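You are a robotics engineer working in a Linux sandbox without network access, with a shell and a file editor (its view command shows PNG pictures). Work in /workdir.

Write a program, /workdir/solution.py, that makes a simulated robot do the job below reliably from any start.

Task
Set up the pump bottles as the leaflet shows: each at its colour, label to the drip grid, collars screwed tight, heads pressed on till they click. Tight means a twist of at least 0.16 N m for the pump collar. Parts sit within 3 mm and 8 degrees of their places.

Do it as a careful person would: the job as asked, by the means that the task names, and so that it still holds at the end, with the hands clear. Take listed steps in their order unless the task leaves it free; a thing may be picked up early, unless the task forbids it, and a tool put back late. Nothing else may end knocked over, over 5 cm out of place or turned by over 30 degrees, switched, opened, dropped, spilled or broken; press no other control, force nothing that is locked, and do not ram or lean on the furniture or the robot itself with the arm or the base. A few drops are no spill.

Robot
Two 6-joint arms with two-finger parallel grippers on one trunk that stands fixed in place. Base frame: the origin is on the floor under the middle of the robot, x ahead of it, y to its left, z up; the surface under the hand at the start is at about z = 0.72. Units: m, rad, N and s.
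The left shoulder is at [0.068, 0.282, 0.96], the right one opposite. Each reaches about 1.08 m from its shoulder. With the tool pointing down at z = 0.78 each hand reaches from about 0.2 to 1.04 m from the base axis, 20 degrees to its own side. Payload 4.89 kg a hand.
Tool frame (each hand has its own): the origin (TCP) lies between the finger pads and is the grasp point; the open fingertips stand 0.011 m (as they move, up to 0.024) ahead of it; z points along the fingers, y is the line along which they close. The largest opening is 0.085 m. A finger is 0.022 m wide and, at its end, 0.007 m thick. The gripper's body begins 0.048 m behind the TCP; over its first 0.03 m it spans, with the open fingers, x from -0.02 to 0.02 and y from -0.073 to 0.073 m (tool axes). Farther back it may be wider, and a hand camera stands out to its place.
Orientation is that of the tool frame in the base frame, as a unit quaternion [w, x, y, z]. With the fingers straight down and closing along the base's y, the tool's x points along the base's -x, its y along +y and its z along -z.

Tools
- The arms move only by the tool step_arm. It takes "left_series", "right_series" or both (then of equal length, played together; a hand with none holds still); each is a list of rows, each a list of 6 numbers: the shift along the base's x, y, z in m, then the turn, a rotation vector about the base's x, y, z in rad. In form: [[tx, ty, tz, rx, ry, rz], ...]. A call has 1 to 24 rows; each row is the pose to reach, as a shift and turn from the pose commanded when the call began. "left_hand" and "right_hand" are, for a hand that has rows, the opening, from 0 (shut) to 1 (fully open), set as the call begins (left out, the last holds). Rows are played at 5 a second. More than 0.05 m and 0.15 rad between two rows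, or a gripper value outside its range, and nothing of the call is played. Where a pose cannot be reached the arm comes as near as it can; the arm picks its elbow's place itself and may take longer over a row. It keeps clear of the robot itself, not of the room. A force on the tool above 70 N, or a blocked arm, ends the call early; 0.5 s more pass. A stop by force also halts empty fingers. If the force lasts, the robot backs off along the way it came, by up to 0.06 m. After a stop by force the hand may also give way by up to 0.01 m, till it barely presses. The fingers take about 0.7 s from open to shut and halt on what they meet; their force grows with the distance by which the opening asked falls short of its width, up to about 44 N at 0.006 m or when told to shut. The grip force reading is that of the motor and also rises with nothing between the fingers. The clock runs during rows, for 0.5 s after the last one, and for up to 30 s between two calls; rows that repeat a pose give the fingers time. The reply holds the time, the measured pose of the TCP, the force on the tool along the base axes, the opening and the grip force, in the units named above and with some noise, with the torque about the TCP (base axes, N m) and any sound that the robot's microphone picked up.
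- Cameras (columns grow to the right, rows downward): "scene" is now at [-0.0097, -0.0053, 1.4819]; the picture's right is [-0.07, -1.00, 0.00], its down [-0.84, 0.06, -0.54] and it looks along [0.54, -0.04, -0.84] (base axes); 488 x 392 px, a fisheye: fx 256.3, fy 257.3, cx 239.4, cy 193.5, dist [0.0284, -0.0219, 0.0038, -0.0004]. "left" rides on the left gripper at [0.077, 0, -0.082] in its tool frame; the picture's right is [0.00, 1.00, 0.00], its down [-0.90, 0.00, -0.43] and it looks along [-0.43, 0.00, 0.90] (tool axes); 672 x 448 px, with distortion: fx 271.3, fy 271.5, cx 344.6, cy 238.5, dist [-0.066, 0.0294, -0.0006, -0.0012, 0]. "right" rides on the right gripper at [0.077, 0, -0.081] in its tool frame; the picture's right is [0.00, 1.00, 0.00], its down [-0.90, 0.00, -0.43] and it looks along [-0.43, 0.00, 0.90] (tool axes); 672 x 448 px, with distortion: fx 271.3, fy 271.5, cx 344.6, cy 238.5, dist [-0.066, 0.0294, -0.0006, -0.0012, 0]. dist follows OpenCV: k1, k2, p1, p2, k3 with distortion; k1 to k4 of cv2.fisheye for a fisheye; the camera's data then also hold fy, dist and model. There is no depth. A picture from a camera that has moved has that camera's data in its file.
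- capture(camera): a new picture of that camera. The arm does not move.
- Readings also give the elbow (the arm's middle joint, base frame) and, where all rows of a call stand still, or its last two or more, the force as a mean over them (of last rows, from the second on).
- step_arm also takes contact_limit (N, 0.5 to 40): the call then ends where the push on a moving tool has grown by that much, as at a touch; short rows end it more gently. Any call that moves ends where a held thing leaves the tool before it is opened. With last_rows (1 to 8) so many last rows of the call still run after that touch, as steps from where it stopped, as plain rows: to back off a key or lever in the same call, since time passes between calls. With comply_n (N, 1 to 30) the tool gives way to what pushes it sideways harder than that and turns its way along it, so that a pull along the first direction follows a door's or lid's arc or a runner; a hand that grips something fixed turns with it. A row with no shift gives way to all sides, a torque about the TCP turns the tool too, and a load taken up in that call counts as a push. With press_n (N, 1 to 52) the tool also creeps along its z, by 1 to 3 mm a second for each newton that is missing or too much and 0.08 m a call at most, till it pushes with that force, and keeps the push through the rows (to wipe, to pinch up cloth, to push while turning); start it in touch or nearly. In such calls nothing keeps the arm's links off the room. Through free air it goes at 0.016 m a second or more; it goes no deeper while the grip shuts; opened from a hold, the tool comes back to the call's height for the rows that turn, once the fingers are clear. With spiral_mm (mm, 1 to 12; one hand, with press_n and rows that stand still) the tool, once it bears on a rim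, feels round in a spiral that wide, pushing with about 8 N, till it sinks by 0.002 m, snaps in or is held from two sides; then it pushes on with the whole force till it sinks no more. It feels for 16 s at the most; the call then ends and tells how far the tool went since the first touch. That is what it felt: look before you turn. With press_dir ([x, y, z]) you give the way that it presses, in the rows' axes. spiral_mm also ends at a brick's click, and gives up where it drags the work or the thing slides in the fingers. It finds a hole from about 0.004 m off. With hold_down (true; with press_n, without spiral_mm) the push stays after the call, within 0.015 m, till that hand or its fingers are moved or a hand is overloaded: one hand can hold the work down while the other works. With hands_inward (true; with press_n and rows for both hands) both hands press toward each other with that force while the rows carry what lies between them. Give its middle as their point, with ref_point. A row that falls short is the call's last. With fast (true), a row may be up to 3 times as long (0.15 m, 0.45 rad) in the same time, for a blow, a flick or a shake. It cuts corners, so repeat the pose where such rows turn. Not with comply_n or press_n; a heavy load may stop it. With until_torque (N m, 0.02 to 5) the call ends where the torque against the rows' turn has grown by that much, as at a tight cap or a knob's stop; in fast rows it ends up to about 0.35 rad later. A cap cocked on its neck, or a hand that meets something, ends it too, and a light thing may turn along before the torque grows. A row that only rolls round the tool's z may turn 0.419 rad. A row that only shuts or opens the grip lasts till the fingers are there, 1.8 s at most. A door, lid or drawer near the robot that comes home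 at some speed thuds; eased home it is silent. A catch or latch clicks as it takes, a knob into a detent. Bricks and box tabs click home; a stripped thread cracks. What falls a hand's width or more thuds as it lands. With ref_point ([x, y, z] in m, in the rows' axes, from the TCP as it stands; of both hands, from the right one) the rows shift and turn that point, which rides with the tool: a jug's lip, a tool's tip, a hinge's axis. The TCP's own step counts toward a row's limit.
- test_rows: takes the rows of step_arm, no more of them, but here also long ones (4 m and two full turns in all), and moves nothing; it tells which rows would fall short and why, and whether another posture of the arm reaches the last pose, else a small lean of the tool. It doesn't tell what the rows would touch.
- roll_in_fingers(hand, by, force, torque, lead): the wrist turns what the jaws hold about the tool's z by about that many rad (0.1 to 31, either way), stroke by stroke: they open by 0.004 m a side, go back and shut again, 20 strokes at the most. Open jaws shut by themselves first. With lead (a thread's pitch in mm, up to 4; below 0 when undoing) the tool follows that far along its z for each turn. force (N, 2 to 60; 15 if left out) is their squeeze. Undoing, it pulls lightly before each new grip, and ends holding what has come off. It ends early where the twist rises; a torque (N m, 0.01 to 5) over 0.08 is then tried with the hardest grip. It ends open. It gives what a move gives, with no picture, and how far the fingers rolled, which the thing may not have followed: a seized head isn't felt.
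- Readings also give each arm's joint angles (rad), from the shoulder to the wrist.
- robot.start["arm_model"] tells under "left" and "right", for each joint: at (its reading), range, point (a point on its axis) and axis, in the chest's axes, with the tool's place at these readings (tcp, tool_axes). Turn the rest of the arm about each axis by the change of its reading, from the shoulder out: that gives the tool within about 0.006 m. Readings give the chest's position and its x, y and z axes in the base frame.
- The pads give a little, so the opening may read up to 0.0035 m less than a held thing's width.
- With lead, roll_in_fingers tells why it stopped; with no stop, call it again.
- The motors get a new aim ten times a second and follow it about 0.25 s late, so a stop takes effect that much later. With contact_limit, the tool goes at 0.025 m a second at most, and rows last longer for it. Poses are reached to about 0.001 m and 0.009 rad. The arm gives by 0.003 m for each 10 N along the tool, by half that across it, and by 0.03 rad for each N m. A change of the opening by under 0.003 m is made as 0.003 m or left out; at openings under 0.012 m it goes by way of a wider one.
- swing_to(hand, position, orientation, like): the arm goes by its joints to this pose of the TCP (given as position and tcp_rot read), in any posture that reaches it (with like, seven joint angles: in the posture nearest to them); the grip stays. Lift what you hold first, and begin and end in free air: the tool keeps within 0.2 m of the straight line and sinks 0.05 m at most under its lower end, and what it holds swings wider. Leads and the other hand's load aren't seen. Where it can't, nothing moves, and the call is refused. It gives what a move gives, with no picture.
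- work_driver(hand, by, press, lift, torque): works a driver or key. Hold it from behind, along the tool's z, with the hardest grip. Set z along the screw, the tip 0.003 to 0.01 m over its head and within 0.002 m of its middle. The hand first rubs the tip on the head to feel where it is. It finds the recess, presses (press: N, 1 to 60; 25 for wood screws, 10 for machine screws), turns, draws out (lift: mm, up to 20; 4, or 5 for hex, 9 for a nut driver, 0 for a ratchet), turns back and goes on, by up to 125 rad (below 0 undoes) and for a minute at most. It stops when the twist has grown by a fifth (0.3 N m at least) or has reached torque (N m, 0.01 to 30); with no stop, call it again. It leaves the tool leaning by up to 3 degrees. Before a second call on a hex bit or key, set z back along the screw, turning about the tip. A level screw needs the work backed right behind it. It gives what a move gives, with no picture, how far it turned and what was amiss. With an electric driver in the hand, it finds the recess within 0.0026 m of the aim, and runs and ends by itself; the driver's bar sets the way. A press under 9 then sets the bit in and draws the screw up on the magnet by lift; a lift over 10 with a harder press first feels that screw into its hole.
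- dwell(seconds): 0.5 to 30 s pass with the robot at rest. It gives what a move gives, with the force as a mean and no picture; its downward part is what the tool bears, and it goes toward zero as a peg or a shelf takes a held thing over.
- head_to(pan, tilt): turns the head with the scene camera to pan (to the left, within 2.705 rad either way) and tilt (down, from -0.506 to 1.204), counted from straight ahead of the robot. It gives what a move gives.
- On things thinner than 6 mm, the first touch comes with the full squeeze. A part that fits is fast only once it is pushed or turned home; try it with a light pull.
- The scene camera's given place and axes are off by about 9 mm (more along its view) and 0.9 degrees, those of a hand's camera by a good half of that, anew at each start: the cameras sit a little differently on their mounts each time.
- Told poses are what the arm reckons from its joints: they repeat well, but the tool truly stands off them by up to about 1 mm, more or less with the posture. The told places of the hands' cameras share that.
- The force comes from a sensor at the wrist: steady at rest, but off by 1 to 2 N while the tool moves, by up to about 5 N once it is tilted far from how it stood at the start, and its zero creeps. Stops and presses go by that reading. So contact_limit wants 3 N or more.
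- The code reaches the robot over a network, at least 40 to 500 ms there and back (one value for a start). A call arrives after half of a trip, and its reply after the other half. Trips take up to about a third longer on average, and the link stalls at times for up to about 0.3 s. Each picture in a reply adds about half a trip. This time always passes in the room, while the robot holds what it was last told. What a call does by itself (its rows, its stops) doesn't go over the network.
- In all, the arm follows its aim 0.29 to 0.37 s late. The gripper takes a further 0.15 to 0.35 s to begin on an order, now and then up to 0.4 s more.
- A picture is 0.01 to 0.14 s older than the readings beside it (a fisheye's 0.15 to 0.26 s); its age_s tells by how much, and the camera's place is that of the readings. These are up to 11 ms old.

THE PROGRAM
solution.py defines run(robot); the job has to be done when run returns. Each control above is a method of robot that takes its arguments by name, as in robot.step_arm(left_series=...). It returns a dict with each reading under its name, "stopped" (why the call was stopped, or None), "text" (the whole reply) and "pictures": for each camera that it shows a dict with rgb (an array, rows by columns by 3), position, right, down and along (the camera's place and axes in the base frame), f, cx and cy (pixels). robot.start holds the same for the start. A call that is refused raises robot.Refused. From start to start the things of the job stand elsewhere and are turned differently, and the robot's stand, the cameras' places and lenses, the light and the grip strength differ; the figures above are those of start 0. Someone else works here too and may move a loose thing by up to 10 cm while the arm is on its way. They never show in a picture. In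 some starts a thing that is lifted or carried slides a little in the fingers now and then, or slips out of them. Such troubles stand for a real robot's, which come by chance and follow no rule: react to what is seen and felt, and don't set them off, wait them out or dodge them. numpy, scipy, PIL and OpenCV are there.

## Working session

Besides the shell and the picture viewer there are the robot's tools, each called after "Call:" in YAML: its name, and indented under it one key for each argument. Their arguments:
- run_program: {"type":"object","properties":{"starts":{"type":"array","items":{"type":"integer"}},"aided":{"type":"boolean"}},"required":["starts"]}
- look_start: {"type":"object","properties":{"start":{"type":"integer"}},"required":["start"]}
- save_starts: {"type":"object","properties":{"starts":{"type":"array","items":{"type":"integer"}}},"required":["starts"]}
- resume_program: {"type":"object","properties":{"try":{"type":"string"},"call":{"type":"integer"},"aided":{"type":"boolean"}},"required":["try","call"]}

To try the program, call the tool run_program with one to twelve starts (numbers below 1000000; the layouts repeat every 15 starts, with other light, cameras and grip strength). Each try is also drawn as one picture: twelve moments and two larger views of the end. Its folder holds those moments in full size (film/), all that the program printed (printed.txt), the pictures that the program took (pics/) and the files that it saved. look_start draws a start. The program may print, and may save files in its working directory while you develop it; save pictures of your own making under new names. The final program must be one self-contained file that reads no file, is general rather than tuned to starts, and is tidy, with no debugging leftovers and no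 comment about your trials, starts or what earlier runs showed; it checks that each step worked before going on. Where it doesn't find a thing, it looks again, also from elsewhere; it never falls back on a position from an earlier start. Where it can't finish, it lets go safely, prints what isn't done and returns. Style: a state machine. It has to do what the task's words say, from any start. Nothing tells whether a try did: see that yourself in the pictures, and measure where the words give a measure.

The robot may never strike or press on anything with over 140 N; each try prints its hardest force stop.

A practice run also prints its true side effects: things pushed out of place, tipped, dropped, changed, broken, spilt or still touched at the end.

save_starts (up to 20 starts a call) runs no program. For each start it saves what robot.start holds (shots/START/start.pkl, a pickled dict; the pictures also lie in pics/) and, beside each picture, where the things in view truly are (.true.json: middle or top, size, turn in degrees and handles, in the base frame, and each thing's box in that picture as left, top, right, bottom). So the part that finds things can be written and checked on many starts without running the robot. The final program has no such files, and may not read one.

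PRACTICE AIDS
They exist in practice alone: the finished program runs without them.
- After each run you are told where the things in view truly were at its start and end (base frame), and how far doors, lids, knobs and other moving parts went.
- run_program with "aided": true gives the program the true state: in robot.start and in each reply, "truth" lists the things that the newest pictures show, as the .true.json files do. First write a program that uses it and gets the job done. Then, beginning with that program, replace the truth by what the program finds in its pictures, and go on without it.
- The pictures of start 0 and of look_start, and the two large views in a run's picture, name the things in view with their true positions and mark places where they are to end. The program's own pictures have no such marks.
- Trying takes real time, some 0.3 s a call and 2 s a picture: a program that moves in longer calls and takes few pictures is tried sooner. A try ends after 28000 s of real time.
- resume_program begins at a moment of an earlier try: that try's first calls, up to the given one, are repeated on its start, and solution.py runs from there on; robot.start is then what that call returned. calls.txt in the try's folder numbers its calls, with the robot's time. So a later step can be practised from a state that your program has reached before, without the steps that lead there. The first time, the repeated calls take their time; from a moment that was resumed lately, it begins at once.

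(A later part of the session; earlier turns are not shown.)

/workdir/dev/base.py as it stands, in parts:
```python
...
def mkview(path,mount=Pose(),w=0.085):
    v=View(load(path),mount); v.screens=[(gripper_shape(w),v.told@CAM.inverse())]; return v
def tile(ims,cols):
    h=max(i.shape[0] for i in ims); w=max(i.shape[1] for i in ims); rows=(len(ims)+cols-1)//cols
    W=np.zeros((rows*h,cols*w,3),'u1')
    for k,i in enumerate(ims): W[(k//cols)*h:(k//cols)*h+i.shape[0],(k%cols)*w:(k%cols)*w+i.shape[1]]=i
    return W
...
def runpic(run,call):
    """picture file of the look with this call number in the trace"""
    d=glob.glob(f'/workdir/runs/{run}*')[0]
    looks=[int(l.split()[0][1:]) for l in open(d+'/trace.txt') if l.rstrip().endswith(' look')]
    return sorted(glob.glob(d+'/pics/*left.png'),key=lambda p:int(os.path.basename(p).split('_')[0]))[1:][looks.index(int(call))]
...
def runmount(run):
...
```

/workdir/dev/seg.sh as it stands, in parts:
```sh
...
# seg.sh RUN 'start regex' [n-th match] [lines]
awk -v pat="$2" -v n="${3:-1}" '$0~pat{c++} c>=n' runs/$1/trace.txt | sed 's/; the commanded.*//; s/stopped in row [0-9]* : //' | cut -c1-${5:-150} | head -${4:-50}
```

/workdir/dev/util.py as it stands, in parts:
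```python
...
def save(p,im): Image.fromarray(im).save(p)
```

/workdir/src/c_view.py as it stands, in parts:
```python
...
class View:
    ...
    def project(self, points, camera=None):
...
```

```bash
cd /workdir; for s in 20 22 24 17; do echo "=========== $s"; awk '/DROPPED/{n++} n>=1' runs/045_start$s/trace.txt | grep -E 'DROPPED|ABANDONED|tumbled|plan |layby|sweep |^(SET_DOWN|GRASP|CHOOSE 1 |SEAT)|exam' | cut -c1-135 | sed 's/ bottle//' | awk '{k=$0; gsub(/[0-9.]+s/,"",k); if(k!=p) print; p=k}' | head -62; done
```

```text
=========== 20
DROPPED at row 3 of 13
    tumbled INSERT 10.1s [ 697.3 -130.8  732.4] y-36.7 l83.0 n690 s0.84
    tumbled INSERT 9.0s [ 697.3 -130.9  732.1] y-36.7 l83.3 n678 s0.87
    plan 0.6s [ 697.3 -130.9  732.1] y-36.7 l83.3 heading -50 tilt 7 stretch 0.718 roll -0.32 cost 6.0 w 14.0
GRASP 2 insert in the orange
SET_DOWN 1 insert in the orange
    layby 0.2s [881.8 326.4 735.8] y73.3 l90.0 heading 60 tilt -0 stretch 0.723 roll 0.98
    tumbled INSERT 9.7s [884.1 323.  735.7] y67.1 l83.2 n702 s0.89
    plan 0.1s [884.1 323.  735.7] y67.1 l83.2 heading 58 tilt -23 stretch 0.782 roll 0.81 cost 16.2 w 14.0
GRASP 3 insert in the orange
SEAT 1 insert in the orange
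    exam INSERT d [0.1 0.1 1.6] [-0.2  0.1 -0. ] n 100 s 0.93
CHOOSE 1 insert in the orange
    plan 0.1s [ 511.2 -225.   812.9] y0.0 l0.0 heading -45 tilt -0 stretch 0.687 roll 0.00 cost 0.0 w 14.0
GRASP 1 insert in the purple
DROPPED at row 2 of 13
    tumbled INSERT 16.2s [ 524.8 -173.9  736.7] y43.8 l83.1 n541 s0.86
    tumbled INSERT 14.2s [ 525.  -174.   735.8] y40.0 l82.6 n490 s0.86
    plan 5.5s [ 525.  -174.   735.8] y40.0 l82.6 None
    sweep 6.3s [ 525.  -174.   735.8] y40.0 l82.6 heading -60 tilt 30 stretch 0.529 roll -0.22 shift [27. 15.  0.]
    tumbled INSERT 14.9s [ 524.8 -173.8  735. ] y20.2 l82.9 n450 s0.82
    plan 4.9s [ 524.8 -173.8  735. ] y20.2 l82.9 None
    sweep 3.8s [ 524.8 -173.8  735. ] y20.2 l82.9 heading -60 tilt 30 stretch 0.524 roll -0.25 shift [30. 17.  0.]
    tumbled INSERT 16.9s [ 532.4 -169.9  735.6] y38.8 l83.9 n383 s0.83
    plan 4.6s [ 532.4 -169.9  735.6] y38.8 l83.9 None
    sweep 20.6s [ 532.4 -169.9  735.6] y38.8 l83.9 None
    tumbled INSERT 29.5s [ 532.1 -169.3  737.4] y33.8 l83.2 n733 s0.88
    tumbled INSERT 14.8s [ 532.6 -169.8  735.4] y47.4 l82.5 n442 s0.88
    plan 5.0s [ 532.6 -169.8  735.4] y47.4 l82.5 None
    sweep 24.5s [ 532.6 -169.8  735.4] y47.4 l82.5 None
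    tumbled INSERT 38.8s [ 532.2 -169.9  736.1] y47.6 l82.7 n663 s0.84
    tumbled INSERT 13.5s [ 532.4 -169.7  735.2] y41.7 l82.2 n445 s0.84
    plan 4.9s [ 532.4 -169.7  735.2] y41.7 l82.2 None
    sweep 24.8s [ 532.4 -169.7  735.2] y41.7 l82.2 None
    plan 0.1s [829. -57. 813.] y-0.0 l0.0 heading -30 tilt 5 stretch 0.781 roll -0.12 cost 0.6 w 14.0
    tumbled INSERT 14.2s 
    tumbled INSERT 24.9s [ 531.9 -169.9  736.5] y28.7 l85.2 n768 s0.86
    tumbled INSERT 10.0s [ 532.4 -169.9  735.4] y30.9 l82.5 n448 s0.90
ABANDONED insert in the purple
CHOOSE 1 insert in the purple
    plan 0.2s [ 489.1 -115.9  724.1] y-0.0 l0.0 heading -45 tilt -0 stretch 0.574 roll -0.09 cost 0.1 w 32.0
GRASP 1 collar tight on the teal
DROPPED at row 4 of 17
    plan 0.2s [535.6 -65.8 724. ] y0.0 l0.0 heading -30 tilt -0 stretch 0.567 roll 0.07 cost 0.1 w 32.0
GRASP 2 collar tight on the teal
    plan 0.2s [535.7 -65.9 723.9] y-120.0 l0.0 heading -30 tilt -0 stretch 0.568 roll 0.07 cost 0.1 w 32.0
    plan 0.2s [ 465.9 -107.8  724. ] y-120.0 l0.0 heading -45 tilt -0 stretch 0.553 roll -0.07 cost 0.1 w 32.0
GRASP 3 collar tight on the teal
SEAT 1 collar tight on the teal
    exam COLLAR_TOP d [0.1 0.  9.6] [0.  0.2 0. ] n 63 s 0.83
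    exam COLLAR_TOP d [0.  0.  1.3] [ 0.   0.1 -0. ] n 56 s 0.82
CHOOSE 1 collar tight on the teal
    plan 0.2s [ 443.1 -166.   724. ] y0.0 l0.0 heading -45 tilt -0 stretch 0.588 roll 0.01 cost 0.0 w 32.0
GRASP 1 collar tight on the orange
DROPPED at row 3 of 17
    tumbled COLLAR 9.5s [ 424.  -191.2  746.8] y78.1 l153.7 n423 s0.96 | [ 497.1 -198.1  740.6] y-11.9 l93.2 n433 s0.76
    tumbled COLLAR 10.8s [ 424.  -191.4  746.9] y-105.7 l154.2 n424 s0.96
    plan 28.2s [ 424.  -191.4  746.9] y-105.7 l154.2 heading -131 tilt -34 stretch 0.664 roll -1.19 cost 7.6 w 32.0
GRASP 2 collar tight on the orange
SET_DOWN 1 collar tight on the orange
    layby 29.4s [465.5  -7.2 740.6] y30.0 l90.0 heading -0 tilt 30 stretch 0.403 roll 0.66
    tumbled COLLAR 13.0s 
=========== 22
DROPPED at row 6 of 13
    exam INSERT d [ 0.   0.  -0.1] [-0.  0. -0.] n 97 s 0.42
CHOOSE 1 insert in the purple
    plan 0.2s [ 574.1 -105.6  724.2] y0.0 l0.0 heading -30 tilt -0 stretch 0.624 roll 0.09 cost 0.1 w 32.0
GRASP 1 collar tight on the teal
SEAT 1 collar tight on the teal
    exam COLLAR_TOP d [-0. -0. 10.] [0.1 0.  0. ] n 64 s 0.84
    exam COLLAR_TOP d [ 0.  -0.   0.9] [0.1 0.  0. ] n 57 s 0.84
CHOOSE 1 collar tight on the teal
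    plan 0.2s [ 529.5 -156.8  724. ] y-0.0 l0.0 heading -45 tilt -0 stretch 0.632 roll -0.08 cost 0.1 w 32.0
GRASP 1 collar tight on the orange
SEAT 1 collar tight on the orange
    exam COLLAR_TOP d [ 0.  -0.   9.4] [0. 0. 0.] n 64 s 0.83
    exam COLLAR_TOP d [-0.   0.1  0.9] [-0.1  0.   0. ] n 57 s 0.88
CHOOSE 1 collar tight on the orange
    plan 0.2s [ 484.9 -208.1  723.9] y-0.0 l0.0 heading -45 tilt -0 stretch 0.647 roll 0.01 cost 0.0 w 32.0
    plan 0.2s [ 535.1 -204.8  724. ] y-135.0 l0.0 heading -45 tilt 5 stretch 0.652 roll -0.04 cost 0.5 w 32.0
GRASP 1 collar tight on the purple
DROPPED at row 10 of 15
    exam COLLAR_TOP d [-0.1 -0.  -6.8] [ 0.1 -0.1  0. ] n 52 s 0.38
    tumbled COLLAR 8.0s 
    tumbled COLLAR 24.5s [ 525.3 -178.5  741. ] y-125.9 l178.1 n557 s0.92
    tumbled COLLAR 12.2s [ 525.5 -178.4  741.4] y40.7 l179.3 n422 s0.95
    plan 3.3s [ 525.5 -178.4  741.4] y40.7 l179.3 heading -54 tilt 31 stretch 0.529 roll -0.21 cost 4.9 w 32.0
GRASP 2 collar tight on the purple
SET_DOWN 1 collar tight on the purple
    layby 2.9s [ 537.2 -153.4  740.4] y-120.0 l90.0 heading 60 tilt -60 stretch 0.595 roll 1.30
    tumbled COLLAR 11.3s 
ABANDONED collar tight on the purple
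CHOOSE 1 collar tight on the purple
    plan 0.1s [ 476.3 -111.4  724. ] y-131.1 l0.0 heading -41 tilt -0 stretch 0.562 roll -0.01 cost 0.0 w 21.0
GRASP 1 head clicked onto the teal
SEAT 1 head clicked onto the teal
    exam HEAD d [0.1 0.1 0.1] [-0.1  0.1 -0.3] n 86 s 0.94
    exam HEAD d [0. 0. 0.] [-0.1  0.  -2.4] n 85 s 0.98
CHOOSE 1 head clicked onto the teal
    plan 0.0s [ 431.7 -162.7  723.8] y-131.7 l0.0 heading -42 tilt -0 stretch 0.579 roll 0.08 cost 0.1 w 21.0
GRASP 1 head clicked onto the orange
SEAT 1 head clicked onto the orange
    exam HEAD d [-0.  -0.1 -0. ] [ 0.  -0.1  0. ] n 85 s 0.95
    exam HEAD d [-0.1 -0.1 -0.1] [ 0.  -0.1 -2.2] n 87 s 0.95
CHOOSE 1 head clicked onto the orange
    exam GRID d [0.  0.1 0.9] [-0.1 -0.  -0.1] n 270 s 0.97
    exam HEAD d [ 0.   0.  -0.1] [-0.1  0.  -2.3] n 86 s 0.93
    exam HEAD d [-0.  -0.1 -0.1] [ 0.  -0.1 -2.2] n 86 s 0.98
=========== 24
DROPPED at row 9 of 15
    exam COLLAR_TOP d [ 0.  -0.   5.6] [0. 0. 0.] n 59 s 0.37
    tumbled COLLAR 8.9s 
    plan 0.2s [ 529.1 -154.   724. ] y-0.0 l0.0 heading -45 tilt -0 stretch 0.630 roll -0.08 cost 0.1 w 32.0
GRASP 2 collar tight on the teal
SEAT 1 collar tight on the teal
    exam COLLAR_TOP d [ 0.1 -0.   9.4] [ 0.1  0.1 -0. ] n 64 s 0.97
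    exam COLLAR_TOP d [ 0.  -0.1  0.4] [ 0.2  0.1 -0. ] n 57 s 0.93
CHOOSE 1 collar tight on the teal
    plan 0.2s [ 480.9 -202.   724.1] y-0.0 l0.0 heading -45 tilt -0 stretch 0.640 roll 0.01 cost 0.0 w 32.0
GRASP 1 collar tight on the orange
DROPPED at row 3 of 16
    tumbled COLLAR 8.5s [ 481.3 -204.1  724.2] y-173.4 l1.5 n408 s0.77
    plan 0.2s [ 481.7 -204.   724. ] y0.0 l0.0 heading -45 tilt -0 stretch 0.642 roll 0.01 cost 0.0 w 32.0
GRASP 2 collar tight on the orange
SEAT 1 collar tight on the orange
    exam COLLAR_TOP d [0.1 0.  9.7] [0.  0.2 0. ] n 64 s 0.83
    exam COLLAR_TOP d [0.  0.  0.6] [0.  0.1 0. ] n 57 s 0.84
CHOOSE 1 collar tight on the orange
    tumbled COLLAR 25.7s [719.1  59.4 763.4] y59.0 l178.0 n537 s0.87
    tumbled COLLAR 11.3s 
    tumbled COLLAR 33.6s [718.8  59.6 763.3] y-40.3 l177.3 n523 s0.85
    tumbled COLLAR 14.3s 
    tumbled COLLAR 33.5s [719.1  59.7 763.2] y81.0 l178.4 n537 s0.85
    tumbled COLLAR 18.8s 
ABANDONED collar tight on the purple
CHOOSE 1 collar tight on the purple
    plan 0.1s [ 479.3 -104.6  724. ] y-135.2 l0.0 heading -45 tilt -0 stretch 0.559 roll -0.09 cost 0.1 w 21.0
GRASP 1 head clicked onto the teal
DROPPED at row 10 of 17
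    exam HEAD d [ 0.  -0.   1.2] [ -0.    0.  -43.1] n 85 s 0.25
    tumbled HEAD 11.2s 
    plan 0.1s [ 431.2 -152.8  723.9] y-135.5 l0.0 heading -46 tilt -0 stretch 0.570 roll 0.00 cost 0.0 w 21.0
GRASP 2 head clicked onto the teal
SEAT 1 head clicked onto the teal
    exam HEAD d [0.1 0.  0. ] [-0.   0.   0.1] n 85 s 0.98
    exam HEAD d [ 0.  -0.   0.1] [ 0.  -0.  -1.6] n 85 s 0.95
CHOOSE 1 head clicked onto the teal
    plan 0.1s [527.5 -56.4 724.1] y-134.5 l0.0 heading -45 tilt -0 stretch 0.555 roll -0.18 cost 0.2 w 21.0
GRASP 1 head clicked onto the orange
SEAT 1 head clicked onto the orange
    exam HEAD d [0.1 0.  0.5] [-0.1  0.1  0. ] n 85 s 0.98
    exam HEAD d [ 0.  -0.   0.5] [ 0.  -0.  -2.1] n 85 s 0.98
CHOOSE 1 head clicked onto the orange
    exam GRID d [0.1 0.  0.6] [-0.1  0.   0.2] n 270 s 0.92
    exam HEAD d [-0.  -0.   0.3] [ 0.  -0.1 -1.6] n 85 s 0.98
    exam HEAD d [ 0.  -0.1  0.5] [ 0.  -0.  -2.1] n 85 s 0.98
=========== 17
DROPPED at row 7 of 14
    exam INSERT d [ 0.   0.  -0.4] [-0. -0.  0.] n 98 s 0.40
    tumbled INSERT 12.8s 
    plan 0.1s [ 555.8 -183.1  813.2] y0.0 l0.0 heading -45 tilt -0 stretch 0.681 roll -0.08 cost 0.1 w 14.0
GRASP 2 insert in the teal
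SEAT 1 insert in the teal
    exam INSERT d [ 0.  -0.   0.8] [-0. -0.  0.] n 98 s 0.96
CHOOSE 1 insert in the teal
    plan 0.1s [ 508.4 -227.4  813. ] y0.0 l0.0 heading -45 tilt -0 stretch 0.687 roll 0.01 cost 0.0 w 14.0
GRASP 1 insert in the orange
SEAT 1 insert in the orange
    exam INSERT d [ 0.1  0.1 -0.2] [-0.1 -0.  -0. ] n 98 s 0.93
CHOOSE 1 insert in the orange
    tumbled INSERT 26.1s [494.5 143.2 731.3] y148.1 l83.4 n671 s0.82
    tumbled INSERT 9.2s [494.3 143.6 731.8] y129.7 l83.3 n699 s0.89
    plan 0.1s [494.3 143.6 731.8] y129.7 l83.3 heading -25 tilt 23 stretch 0.282 roll -0.15 cost 16.2 w 14.0
GRASP 1 insert in the purple
SEAT 1 insert in the purple
    exam INSERT d [-0.1 -0.3  1. ] [ 0.3 -0.2  0. ] n 98 s 0.81
CHOOSE 1 insert in the purple
    plan 0.2s [544.4 -70.9 724. ] y-0.0 l0.0 heading -30 tilt -0 stretch 0.577 roll 0.07 cost 0.1 w 32.0
GRASP 1 collar tight on the teal
SEAT 1 collar tight on the teal
    exam COLLAR_TOP d [0. 0. 9.] [-0.  0. -0.] n 64 s 0.75
    exam COLLAR_TOP d [-0.   0.   0.3] [ 0. -0.  0.] n 57 s 0.77
CHOOSE 1 collar tight on the teal
    plan 0.2s [ 444.8 -163.7  724. ] y-0.0 l0.0 heading -45 tilt -0 stretch 0.587 roll 0.01 cost 0.0 w 32.0
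GRASP 1 collar tight on the orange
SEAT 1 collar tight on the orange
    exam COLLAR_TOP d [0.  0.  9.4] [-0.  0. -0.] n 64 s 0.75
    exam COLLAR_TOP d [-0.   0.   0.4] [-0. -0. -0.] n 57 s 0.86
CHOOSE 1 collar tight on the orange
    plan 0.5s [ 556.5 -123.6  723.9] y0.0 l0.0 heading -45 tilt 10 stretch 0.580 roll -0.14 cost 1.7 w 32.0
GRASP 1 collar tight on the purple
SEAT 1 collar tight on the purple
    exam COLLAR_TOP d [ 0. -0.  9.] [0.1 0.  0. ] n 64 s 0.84
    exam COLLAR_TOP d [ 0.  -0.   0.3] [0.1 0.  0. ] n 57 s 0.75
CHOOSE 1 collar tight on the purple
    plan 0.1s [496.3 -19.7 723.9] y-137.1 l0.0 heading -47 tilt -0 stretch 0.506 roll -0.25 cost 0.3 w 21.0
GRASP 1 head clicked onto the teal
SEAT 1 head clicked onto the teal
    exam HEAD d [0.1 0.2 0.7] [-0.2  0.1 -0.6] n 86 s 0.98
    exam HEAD d [0.1 0.1 0.6] [-0.2  0.  -3. ] n 86 s 0.94
CHOOSE 1 head clicked onto the teal
    plan 0.1s [446.5 -66.2 723.9] y-137.4 l0.0 heading -47 tilt -0 stretch 0.507 roll -0.15 cost 0.1 w 21.0
GRASP 1 head clicked onto the orange
DROPPED at row 1 of 17
    tumbled HEAD 10.7s [474.9 -99.1 741.6] y118.5 l179.6 n266 s0.93
    plan 2.2s [474.9 -99.1 741.6] y118.5 l179.6 heading -107 tilt 30 stretch 0.489 roll -1.35 cost 4.7 w 25.5
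GRASP 2 head clicked onto the orange
    plan 0.0s [ 396.7 -112.4  723.9] y-137.6 l0.0 heading -48 tilt -0 stretch 0.517 roll -0.04 cost 0.0 w 21.0
GRASP 3 head clicked onto the orange
    plan 0.1s [ 396.7 -112.1  723.9] y-137.1 l0.0 heading -47 tilt -0 stretch 0.516 roll -0.03 cost 0.0 w 21.0
    plan 0.5s [ 414.3 -160.6  724. ] y-135.2 l0.0 heading -45 tilt -0 stretch 0.568 roll 0.04 cost 6.0 w 21.0
GRASP 4 head clicked onto the orange
SEAT 1 head clicked onto the orange
    exam HEAD d [0.1 0.1 1.1] [-0.1  0.1 -0.7] n 86 s 0.97
    exam HEAD d [0.1 0.1 1. ] [-0.1  0.1 -2.6] n 86 s 0.98
CHOOSE 1 head clicked onto the orange
    plan 0.1s [477.1 -97.8 724.2] y33.9 l0.0 heading 109 tilt -5 stretch 0.531 roll 2.57 cost 4.0 w 21.0
GRASP 1 head clicked onto the purple
SEAT 1 head clicked onto the purple
```

```bash
cd /workdir; sed -n '843,1090p' runs/045_start17/trace.txt | grep -vE 'look$|find STAND|fit STAND|find TRAY|find LEAF' | sed 's/; the commanded.*//; s/stopped in row [0-9]* : //' | cut -c1-170 | head -80
```

```text
CHOOSE 1 head clicked onto the orange bottle
APPROACH 1 head clicked onto the purple bottle
    plan 0.1s [477.1 -97.8 724.2] y33.9 l0.0 heading 109 tilt -5 stretch 0.531 roll 2.57 cost 4.0 w 21.0
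  #487 t1140 r24 o=30  [474.  -88.3 934.5] j2.56 F [0.3, 0.3, 0.5] Tz -0.04 o30.5 
    find HEAD 0.1s [477.  -97.6 724. ] y37.6 l0.0 n87 s0.89
GRASP 1 head clicked onto the purple bottle
  #489 t1148 r22  conta=5 [476.7 -96.3 780.8] j2.64 F [0.1, 0.8, 1.0] Tz -0.02 o30.5 
    fit HEAD d [-0.1  0.1  0.9] [ 0.   0.  -1.2] n 87 s 0.71
    fit HEAD d [-0.  -0.1  1.2] [ 0.   0.  -1.1] n 174 s 0.78
  #491 t1151 r10  conta=5 [477.4 -96.7 751.1] j2.62 F [0.4, 0.5, 0.3] Tz -0.02 o30.5 
  #492 t1152 r1 o=0  [477.5 -96.6 751.1] j2.62 F [-0.2, 0.1, 0.8] Tz -0.02 o20.5 
  #493 t1153 r2   [476.9 -96.5 775.8] j2.62 F [0.5, 0.1, -0.5] Tz -0.03 o20.5 
CARRY 1 head clicked onto the purple bottle
  #494 t1159 r24   [678.7 -19.  936.6] j0.27 F [-0.3, -0.3, 0.3] Tz -0.03 o20.5 
  #495 t1161 r8   [731.2   1.6 936.6] j-0.31 F [-0.2, -0.4, 0.1] Tz -0.03 o20.5 
    load HEAD d [-0.4  0.1 -0.1] [-0.1  0.   1.2] n 51 firm 0.73 best 0.75
SEAT 1 head clicked onto the purple bottle
  #497 t1163 r3   [731.4   1.5 913.7] j-0.29 F [0.2, 0.0, 0.7] Tz -0.03 o20.5 
    load HEAD d [-0.  0. -0.] [-0.   0.   0.2] n 51 firm 0.75 best 0.75
    fit BOTTLE+2 d [-0.2  0.2 -0. ] [ 0.  0. -1.] n 164 s 0.73
  #499 t1167 r4   [731.7   1.1 906.9] j-0.28 F [-0.1, -0.4, 0.8] Tz -0.03 o20.5 
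  #500 t1169 r18  conta=4 [7.318e+02 8.000e-01 9.041e+02] j-0.28 F [-0.4, 0.0, 1.2] Tz -0.04 o20.5 touch
  #501 t1171 r4  press=10 [7.322e+02 6.000e-01 9.040e+02] j-0.28 F [-1.3, 0.2, 10.1] Tz -0.03 o20.5 
  #502 t1174 r12  press=15 ref_p=[-0.00170713043151427, 0.0015428983022593053, -0.03589732954892355] [7.323e+02 3.000e-01 9.040e+02] j-0.28 F [-1.0, 0.6, 15.0] Tz -0.03 o
  #503 t1177 r12  press=18 ref_p=[-0.001807130431514259, 0.0018428983022593052, -0.03589732954892355] [7.319e+02 5.000e-01 9.040e+02] j-0.29 F [0.2, -0.6, 16.4] Tz -0.03 
  #504 t1180 r12  press=18 ref_p=[-0.001407130431514303, 0.001642898302259305, -0.03589732954892355] [7.323e+02 5.000e-01 9.039e+02] j-0.28 F [-0.1, 0.0, 16.9] Tz -0.02 o
  #505 t1183 r12  press=20 ref_p=[-0.001807130431514259, 0.001642898302259305, -0.03579732954892356] [7.323e+02 6.000e-01 9.039e+02] j-0.28 F [-0.1, 0.1, 18.4] Tz -0.03 o
  #506 t1187 r12  press=20 ref_p=[-0.001807130431514259, 0.0015428983022593053, -0.03579732954892356] [7.326e+02 3.000e-01 9.037e+02] j-0.28 F [-0.2, 0.3, 18.9] Tz -0.03 
  #507 t1190 r12  press=22 ref_p=[-0.002107130431514337, 0.0018428983022593052, -0.03559732954892347] [7.329e+02 2.000e-01 9.034e+02] j-0.28 F [-0.4, -0.3, 21.9] Tz -0.03
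  #508 t1191 r4   [7.317e+02 4.000e-01 9.033e+02] j-0.28 F [0.8, -0.5, 3.7] Tz -0.04 o20.5 
SEAT 2 head clicked onto the purple bottle
  #509 t1193 r3   [731.5   1.8 912.5] j-0.29 F [-0.1, -0.3, 0.0] Tz -0.02 o20.5 
    load HEAD d [-0.4  0.  -0.1] [-0.   0.   0.3] n 51 firm 0.78 best 0.78
    fit BOTTLE+2 d [ 0.1 -0.2 -0. ] [0.  0.  0.6] n 160 s 0.76
  #511 t1196 r4   [730.6   1.5 907.1] j-0.28 F [0.3, -0.3, 0.8] Tz -0.02 o20.5 
  #512 t1199 r18  conta=4 [731.1   1.2 903.3] j-0.28 F [0.0, 0.1, 1.2] Tz -0.02 o20.5 touch
  #513 t1216 r3  press=8 spira=2 [731.5   2.3 903.2] j-0.29 F [-1.3, -0.6, 8.9] Tz -0.03 o20.5 the left tool went since the first touch: [0.0003, 0.0012, 0.0001]
  #514 t1218 r4  press=10 [731.6   2.4 903.1] j-0.28 F [-1.5, -0.2, 9.4] Tz -0.03 o20.5 
  #515 t1221 r12  press=15 ref_p=[-0.000845283738786673, -0.0007741919045492168, -0.03469505976391163] [731.6   2.1 903. ] j-0.29 F [-2.5, -0.2, 14.9] Tz -0.03 o20.5 
  #516 t1224 r12  press=18 ref_p=[-0.000845283738786673, -0.0004741919045492169, -0.03459505976391164] [732.    2.1 903.2] j-0.28 F [-2.5, 0.3, 19.3] Tz -0.01 o20.5 
  #517 t1227 r12  press=18 ref_p=[-0.001245283738786629, -0.0004741919045492169, -0.03479505976391162] [732.2   2.1 903.2] j-0.29 F [-3.0, 0.5, 18.9] Tz -0.03 o20.5 
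  #518 t1230 r12  press=20 ref_p=[-0.0014452837387866069, -0.0004741919045492169, -0.03479505976391162] [732.1   1.9 903.2] j-0.28 F [-0.3, 0.5, 20.6] Tz -0.02 o20.5 
  #519 t1234 r12  press=20 ref_p=[-0.0013452837387866179, -0.000274191904549217, -0.03479505976391162] [732.    2.  903.2] j-0.28 F [-0.2, 0.4, 20.1] Tz -0.01 o20.5 
  #520 t1237 r12  press=22 ref_p=[-0.001245283738786629, -0.00037419190454921706, -0.03479505976391162] [732.    2.  903.2] j-0.29 F [-0.4, 0.8, 21.8] Tz -0.01 o20.5 
  #521 t1238 r4   [731.5   2.3 903.3] j-0.28 F [0.7, -0.4, 2.7] Tz -0.03 o20.5 
SEAT 3 head clicked onto the purple bottle
  #522 t1240 r3   [730.9   1.4 913.4] j-0.28 F [0.3, 0.5, 0.3] Tz -0.02 o20.5 
    load HEAD d [-0.1 -0.  -0. ] [-0.  0.  0.] n 51 firm 0.76 best 0.76
    fit BOTTLE+2 d [0.2 0.5 0. ] [0.  0.  0.1] n 159 s 0.79
  #524 t1243 r4   [731.6   2.6 907.1] j-0.28 F [0.1, 0.5, 0.2] Tz -0.01 o20.5 
  #525 t1246 r18  conta=4 [731.4   2.6 903.4] j-0.28 F [-0.4, 0.0, 1.2] Tz -0.02 o20.5 touch
  #526 t1263 r3  press=8 spira=2 [732.    2.9 903.3] j-0.30 F [-1.6, -0.3, 10.1] Tz -0.03 o20.5 the left tool went since the first touch: [0.0004, 0.0005, 0.0]
  #527 t1264 r4  press=10 [731.8   3.1 903.3] j-0.28 F [-1.0, -1.5, 10.0] Tz -0.02 o20.5 
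  #528 t1268 r12  press=15 ref_p=[-0.0004553064979724297, -0.0011576409479052896, -0.035015574233334124] [731.9   2.8 903.3] j-0.28 F [-1.9, -1.1, 15.1] Tz -0.01 o20.5 
  #529 t1271 r12  press=18 ref_p=[-0.0005553064979724187, -0.0008576409479052896, -0.035015574233334124] [732.3   2.8 903.3] j-0.28 F [-2.3, -0.3, 17.2] Tz -0.03 o20.5 
  #530 t1274 r12  press=18 ref_p=[-0.0009553064979723747, -0.0008576409479052896, -0.035015574233334124] [732.4   3.  903.3] j-0.29 F [-2.2, -0.3, 17.4] Tz -0.02 o20.5 
  #531 t1277 r12  press=20 ref_p=[-0.0010553064979724747, -0.0010576409479052897, -0.035015574233334124] [732.4   3.  903.2] j-0.29 F [-2.7, 0.1, 18.9] Tz -0.02 o20.5 
  #532 t1280 r12  press=20 ref_p=[-0.0010553064979724747, -0.0010576409479052897, -0.034915574233334135] [732.5   3.  903.2] j-0.28 F [-2.5, -0.3, 21.2] Tz -0.04 o20.5 
  #533 t1284 r12  press=22 ref_p=[-0.0011553064979724637, -0.0010576409479052897, -0.034915574233334135] [732.7   3.  903.2] j-0.28 F [-3.0, 0.5, 22.5] Tz -0.02 o20.5 
  #534 t1285 r4   [732.6   3.7 903.3] j-0.28 F [-0.1, -0.6, 3.1] Tz -0.03 o20.5 
SEAT 4 head clicked onto the purple bottle
  #535 t1286 r3   [730.2   1.2 912.9] j-0.28 F [0.1, -0.3, -0.3] Tz -0.03 o20.5 
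    load HEAD d [-0.  0. -0.] [-0.  0.  0.] n 51 firm 0.78 best 0.78
    fit BOTTLE+2 d [0.1 0.4 0. ] [0.  0.  0.1] n 159 s 0.82
  #537 t1290 r4   [732.3   1.8 906.9] j-0.28 F [0.2, -0.2, 0.7] Tz -0.02 o20.5 
  #538 t1292 r18  conta=4 [732.4   1.4 903.1] j-0.28 F [0.1, 0.1, 1.7] Tz -0.02 o20.5 touch
  #539 t1310 r3  press=8 spira=2 [732.7   2.7 903.4] j-0.30 F [-0.7, -0.9, 7.2] Tz -0.03 o20.5 the left tool went since the first touch: [0.0002, 0.0012, 0.0001]
  #540 t1312 r4  press=10 [732.5   2.5 903.3] j-0.28 F [-1.5, -1.5, 11.0] Tz -0.02 o20.5 
  #541 t1315 r12  press=15 ref_p=[-0.0011340441975926652, -0.0004391219675518032, -0.035147922583367075] [733.    2.1 903. ] j-0.28 F [-2.0, -0.7, 15.4] Tz -0.01 o20.5 
  #542 t1318 r12  press=18 ref_p=[-0.00163404419759261, -3.9121967551803034e-05, -0.03484792258336711] [733.2   2.3 903. ] j-0.28 F [0.0, 0.2, 16.8] Tz -0.02 o20.5 
  #543 t1321 r12  press=18 ref_p=[-0.001834044197592588, -0.00023912196755180313, -0.03484792258336711] [733.5   2.6 902.9] j-0.28 F [-0.3, -0.2, 17.1] Tz -0.03 o20.5 
  #544 t1324 r12  press=20 ref_p=[-0.002134044197592666, -0.000539121967551803, -0.03474792258336712] [733.5   2.6 902.9] j-0.28 F [-0.3, 0.6, 18.6] Tz -0.07 o20.5 
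  #545 t1328 r12  press=20 ref_p=[-0.002134044197592666, -0.000539121967551803, -0.03474792258336712] [733.8   2.8 903. ] j-0.28 F [-2.1, 0.3, 19.1] Tz -0.02 o20.5 
  #546 t1331 r12  press=22 ref_p=[-0.002434044197592633, -0.0007391219675518031, -0.03484792258336711] [733.5   2.8 903. ] j-0.28 F [-0.7, 0.8, 22.2] Tz -0.02 o20.5 
  #547 t1332 r4   [732.7   3.2 903.2] j-0.28 F [0.5, 0.2, 2.9] Tz -0.01 o20.5 
SEAT 5 head clicked onto the purple bottle
  #548 t1334 r3   [731.1   1.2 912.8] j-0.27 F [0.1, 0.0, 0.1] Tz -0.03 o20.5 
    load HEAD d [-0.1  0.  -0. ] [ 0.   0.  -0.3] n 51 firm 0.73 best 0.73
    fit BOTTLE+2 d [0.2 0.5 0. ] [0.  0.  0.3] n 164 s 0.82
  #550 t1338 r4   [732.1   1.5 906.9] j-0.28 F [-0.3, 0.6, 0.8] Tz -0.02 o20.5 
```

```bash
cd /workdir; for k in GRID BOTTLE INSERT COLLAR_TOP HEAD; do echo -n "$k: "; grep -h "exam $k " runs/0[2-4]*/trace.txt | awk '{print $NF}' | sort -n | awk '{a[NR]=$1} END{printf "n=%d: ",NR; for(i=1;i<=22&&i<=NR;i++) printf "%s ",a[i]; print "... med", a[int(NR/2)]}'; done
```

```text
GRID: n=59: 0.63 0.63 0.67 0.68 0.71 0.77 0.82 0.83 0.84 0.85 0.85 0.87 0.87 0.87 0.88 0.88 0.90 0.90 0.90 0.91 0.92 0.92 ... med 0.94
BOTTLE: n=93: 0.17 0.79 0.80 0.82 0.82 0.82 0.83 0.84 0.84 0.85 0.85 0.85 0.85 0.86 0.86 0.86 0.87 0.87 0.87 0.88 0.88 0.88 ... med 0.92
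INSERT: n=75: 0.34 0.40 0.42 0.62 0.74 0.78 0.79 0.81 0.82 0.82 0.82 0.84 0.84 0.85 0.86 0.86 0.87 0.87 0.88 0.89 0.89 0.89 ... med 0.93
COLLAR_TOP: n=139: 0.28 0.37 0.38 0.58 0.59 0.61 0.61 0.61 0.61 0.61 0.62 0.62 0.62 0.62 0.63 0.63 0.65 0.66 0.66 0.67 0.67 0.68 ... med 0.79
HEAD: n=196: 0.25 0.31 0.36 0.67 0.68 0.69 0.71 0.72 0.73 0.74 0.76 0.78 0.79 0.80 0.80 0.81 0.81 0.81 0.82 0.82 0.83 0.84 ... med 0.95
```

```bash
cd /workdir; grep -E "exam (HEAD|INSERT|BOTTLE|COLLAR_TOP) .* s 0\.([0-5].|6[0-2])" runs/0[2-4]*/trace.txt | grep -v 'COLLAR_TOP.* s 0.6' | cut -c1-140; sed -n '723,775p' runs/045_start17/trace.txt | grep -vE 'find STAND|fit STAND|find TRAY|find LEAF' | sed 's/; the commanded.*//; s/stopped in row [0-9]* : //' | cut -c1-170
```

```text
runs/023_start16/trace.txt:    exam BOTTLE d [-0.   0.   4.1] [-0.  -0.  41.6] n 195 s 0.17
runs/024_start22/trace.txt:    exam HEAD d [0.  0.  0.3] [-0.   0.   7.6] n 84 s 0.36
runs/024_start23/trace.txt:    exam HEAD d [-0.  -0.   4.9] [ -0.    0.  -42.9] n 84 s 0.31
runs/045_start16/trace.txt:    exam COLLAR_TOP d [-0.   0.   5.8] [-0.  -0.1 -0. ] n 58 s 0.28
runs/045_start17/trace.txt:    exam INSERT d [ 0.   0.  -0.4] [-0. -0.  0.] n 98 s 0.40
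runs/045_start21/trace.txt:    exam INSERT d [0.  0.  0.5] [-0.  0.  0.] n 96 s 0.34
runs/045_start21/trace.txt:    exam COLLAR_TOP d [-0.   0.   9.5] [-0.1 -0.  -0. ] n 64 s 0.59
runs/045_start21/trace.txt:    exam COLLAR_TOP d [ 0.  -0.1  9. ] [ 0.1  0.  -0. ] n 64 s 0.58
runs/045_start22/trace.txt:    exam INSERT d [ 0.   0.  -0.1] [-0.  0. -0.] n 97 s 0.42
runs/045_start22/trace.txt:    exam COLLAR_TOP d [-0.1 -0.  -6.8] [ 0.1 -0.1  0. ] n 52 s 0.38
runs/045_start24/trace.txt:    exam INSERT d [0.4 0.3 0.2] [-0.4  0.5  0. ] n 101 s 0.62
runs/045_start24/trace.txt:    exam COLLAR_TOP d [ 0.  -0.   5.6] [0. 0. 0.] n 59 s 0.37
runs/045_start24/trace.txt:    exam HEAD d [ 0.  -0.   1.2] [ -0.    0.  -43.1] n 85 s 0.25
DROPPED at row 1 of 17
RECOVER 1 head clicked onto the orange bottle
  #418 t975 r5   [446.4 -65.7 976.5] j-0.14 F [0.1, -0.5, 0.1] Tz -0.04 o0.0 
LOOK_AROUND 1 head clicked onto the orange bottle
  #419 t980 r18 o=85  [446.  -55.6 935.4] j-1.76 F [-0.3, -0.5, 0.6] Tz -0.02 o85.3 
  #420 look
  #421 t986 r20 o=85  [435.7 -54.6 935.3] j0.00 F [0.6, 0.0, 0.3] Tz -0.03 o85.3 
  #422 look
  #423 t990 r18 o=85  [437.6 -65.5 935.4] j1.75 F [0.3, 0.8, 0.5] Tz -0.03 o85.3 
  #424 look
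    find HEAD 1.2s [475.1 -99.2 724.2] y61.3 l0.0 n267 s0.79
    tumbled HEAD 10.7s [474.9 -99.1 741.6] y118.5 l179.6 n266 s0.93
CHOOSE 2 head clicked onto the orange bottle
APPROACH 2 head clicked onto the orange bottle
    plan 2.2s [474.9 -99.1 741.6] y118.5 l179.6 heading -107 tilt 30 stretch 0.489 roll -1.35 cost 4.7 w 25.5
  #425 t1011 r24 o=34  [491.2 -47.2 935.7] j-1.29 F [-0.1, 0.4, 1.0] Tz -0.01 o34.5 
  #426 t1012 r4 o=34  [493.6 -45.7 935.4] j-1.45 F [-0.6, 0.3, 0.9] Tz 0.04 o34.5 
GRASP 2 head clicked onto the orange bottle
  #427 t1020 r22  conta=5 [481.5 -85.8 783.6] j-1.37 F [0.4, 0.6, 1.4] Tz -0.03 o34.5 
  #428 look
    fit HEAD d [0.2 0.4 0.1] [ 0.1 -0.1  1.5] n 89 s 0.83
    fit HEAD d [ 0.2 -0.1 -0.3] [0.1 1.3 0.3] n 353 s 0.90
  #429 t1023 r10  conta=5 [479.8 -92.3 751.7] j-1.35 F [-0.3, 0.4, 1.5] Tz 0.03 o34.5 
  #430 t1024 r1 o=0  [479.9 -92.3 751.9] j-1.35 F [0.1, 0.3, 1.8] Tz 0.01 o20.8 
  #431 t1026 r1 o=34  [479.8 -92.3 751.9] j-1.35 F [-0.1, 0.4, 1.2] Tz 0.01 o34.5 
  #432 t1027 r4   [484.2 -82.2 792.3] j-1.37 F [-0.1, 0.5, -0.1] Tz 0.00 o34.5 
APPROACH 3 head clicked onto the orange bottle
LOOK_AROUND 2 head clicked onto the orange bottle
  #433 t1030 r12 o=85  [485.  -97.1 935.8] j-1.32 F [-0.2, 0.9, 0.0] Tz -0.04 o85.3 
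  #434 look
  #435 t1035 r18 o=85  [ 476.1 -101.2  936.1] j0.44 F [0.0, 0.0, 0.4] Tz -0.03 o85.3 
  #436 look
  #437 t1040 r18 o=85  [ 481.2 -110.9  935.2] j2.19 F [-0.1, 0.5, 0.1] Tz -0.02 o85.3 
  #438 look
    find HEAD 0.9s [477.1 -97.8 724.2] y33.9 l0.0 n268 s0.85
CHOOSE 3 head clicked onto the orange bottle
APPROACH 4 head clicked onto the orange bottle
    plan 0.0s [ 396.7 -112.4  723.9] y-137.6 l0.0 heading -48 tilt -0 stretch 0.517 roll -0.04 cost 0.0 w 21.0
  #439 t1048 r24 o=30  [ 397.2 -112.8  933.7] j-0.04 F [0.7, 0.2, 0.4] Tz -0.03 o30.0 
  #440 look
    find HEAD 0.1s [ 396.7 -112.1  723.9] y-137.1 l0.0 n86 s0.90
GRASP 3 head clicked onto the orange bottle
  #441 t1055 r22  conta=5 [ 396.9 -112.3  780.5] j-0.04 F [0.0, 0.5, 0.9] Tz -0.03 o30.0 
  #442 look
    fit HEAD d [ 0. -0.  0.] [0. 0. 0.] n 85 s 0.00
    fit HEAD d [-0.  0.  0.] [0. 0. 0.] n 171 s 0.45
  #443 t1057 r4   [ 396.6 -112.   820.5] j-0.04 F [0.4, 0.1, 0.4] Tz -0.04 o30.0 
APPROACH 5 head clicked onto the orange bottle
    plan 0.1s [ 396.7 -112.1  723.9] y-137.1 l0.0 heading -47 tilt -0 stretch 0.516 roll -0.03 cost 0.0 w 21.0
```

```bash
cd /workdir; cat > dev/d23.py <<'E'
exec(open('/workdir/dev/base.py').read())
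run='045_start17'; M=runmount(run); ims=[]
def crop(v,p,r=28,s=7):
    c=v.project(np.array(p)).astype(int); im=v.rgb[max(c[1]-r,0):c[1]+r,max(c[0]-r,0):c[0]+r].astype('u1'); return cv2.resize(im,None,fx=s,fy=s,interpolation=cv2.INTER_CUBIC)
for c,p in ((420,(.475,-.099,.735)),(422,(.475,-.099,.735)),(428,(.475,-.099,.735)),(488,(.477,-.0976,.735)),(490,(.477,-.0976,.735)),(440,(.3967,-.112,.735))):
    ims.append(crop(mkview(runpic(run,c),M),p))
save(tile(ims,3))
E
python3 dev/d23.py; cat dev/util.py | head -20
```

```text
import json,numpy as np,cv2
from PIL import Image
def load(path):
    d=json.load(open(path.replace('.png','.json'))); d['rgb']=np.array(Image.open(path).convert('RGB'))
    for k in('position','right','down','along','dist'): d[k]=np.array(d[k],float)
    return d
def proj(d,X):
    R=np.stack([d['right'],d['down'],d['along']],1); c=(X-d['position'])@R
    x=c[...,0]/c[...,2]; y=c[...,1]/c[...,2]; r2=x*x+y*y; k1,k2,p1,p2,k3=d['dist']; g=1+r2*(k1+r2*(k2+r2*k3))
    return np.stack([d['f']*(x*g+2*p1*x*y+p2*(r2+2*x*x))+d['cx'],d['fy']*(y*g+p1*(r2+2*y*y)+2*p2*x*y)+d['cy']],-1)
def rect(d,o,ex,ey,rx,ry,s=0.0002,grid=0.01,pf=None):
    a=np.arange(rx[0],rx[1],s); b=np.arange(ry[1],ry[0],-s); A,B=np.meshgrid(a,b)
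    X=np.array(o)+A[...,None]*np.array(ex)+B[...,None]*np.array(ey)
    uv=(pf(X) if pf else proj(d,X)).astype('f4')
    im=cv2.remap(d['rgb'],uv[...,0],uv[...,1],cv2.INTER_CUBIC).copy()
    if grid:
        for v in np.arange(np.ceil(rx[0]/grid),rx[1]/grid)*grid:
            c=int(round((v-rx[0])/s)); im[::4,min(c,im.shape[1]-1)]=(255,0,0); cv2.putText(im,'%d'%round(v*1000),(c+2,12),0,0.4,(255,0,255))
        for v in np.arange(np.ceil(ry[0]/grid),ry[1]/grid)*grid:
            c=int(round((ry[1]-v)/s)); im[min(c,im.shape[0]-1),::4]=(255,0,0); cv2.putText(im,'%d'%round(v*1000),(2,c-2),0,0.4,(255,0,255))Traceback (most recent call last):
  File "/workdir/dev/d23.py", line 7, in <module>
    save(tile(ims,3))
    ~~~~^^^^^^^^^^^^^
TypeError: save() missing 1 required positional argument: 'im'
```

View /tmp/m.png

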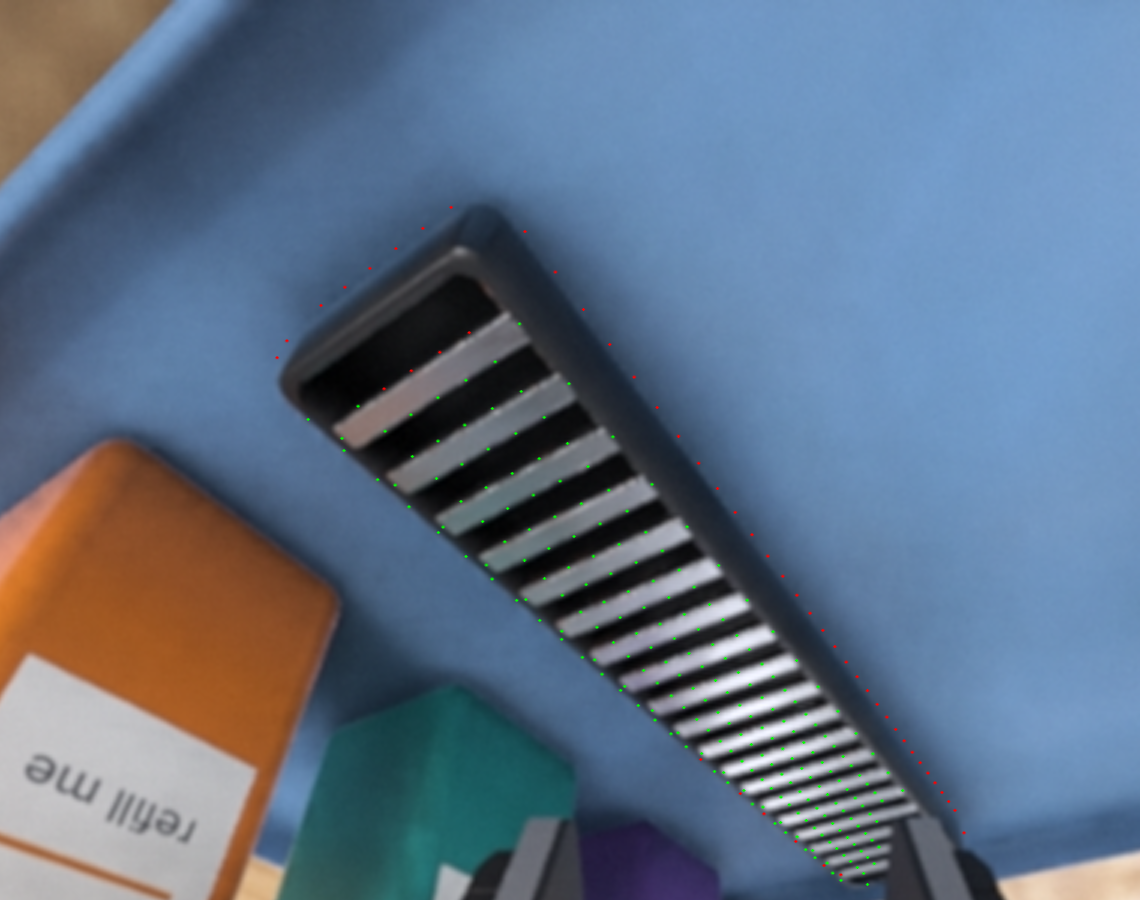

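```bash
cd /workdir; sed -i "s#^save(tile(ims,3))#save('/tmp/m.png',tile(ims,3))#" dev/d23.py; grep -n 'def save' -A2 dev/util.py; python3 dev/d23.py
```

```text
22:def save(p,im): Image.fromarray(im).save(p)
```

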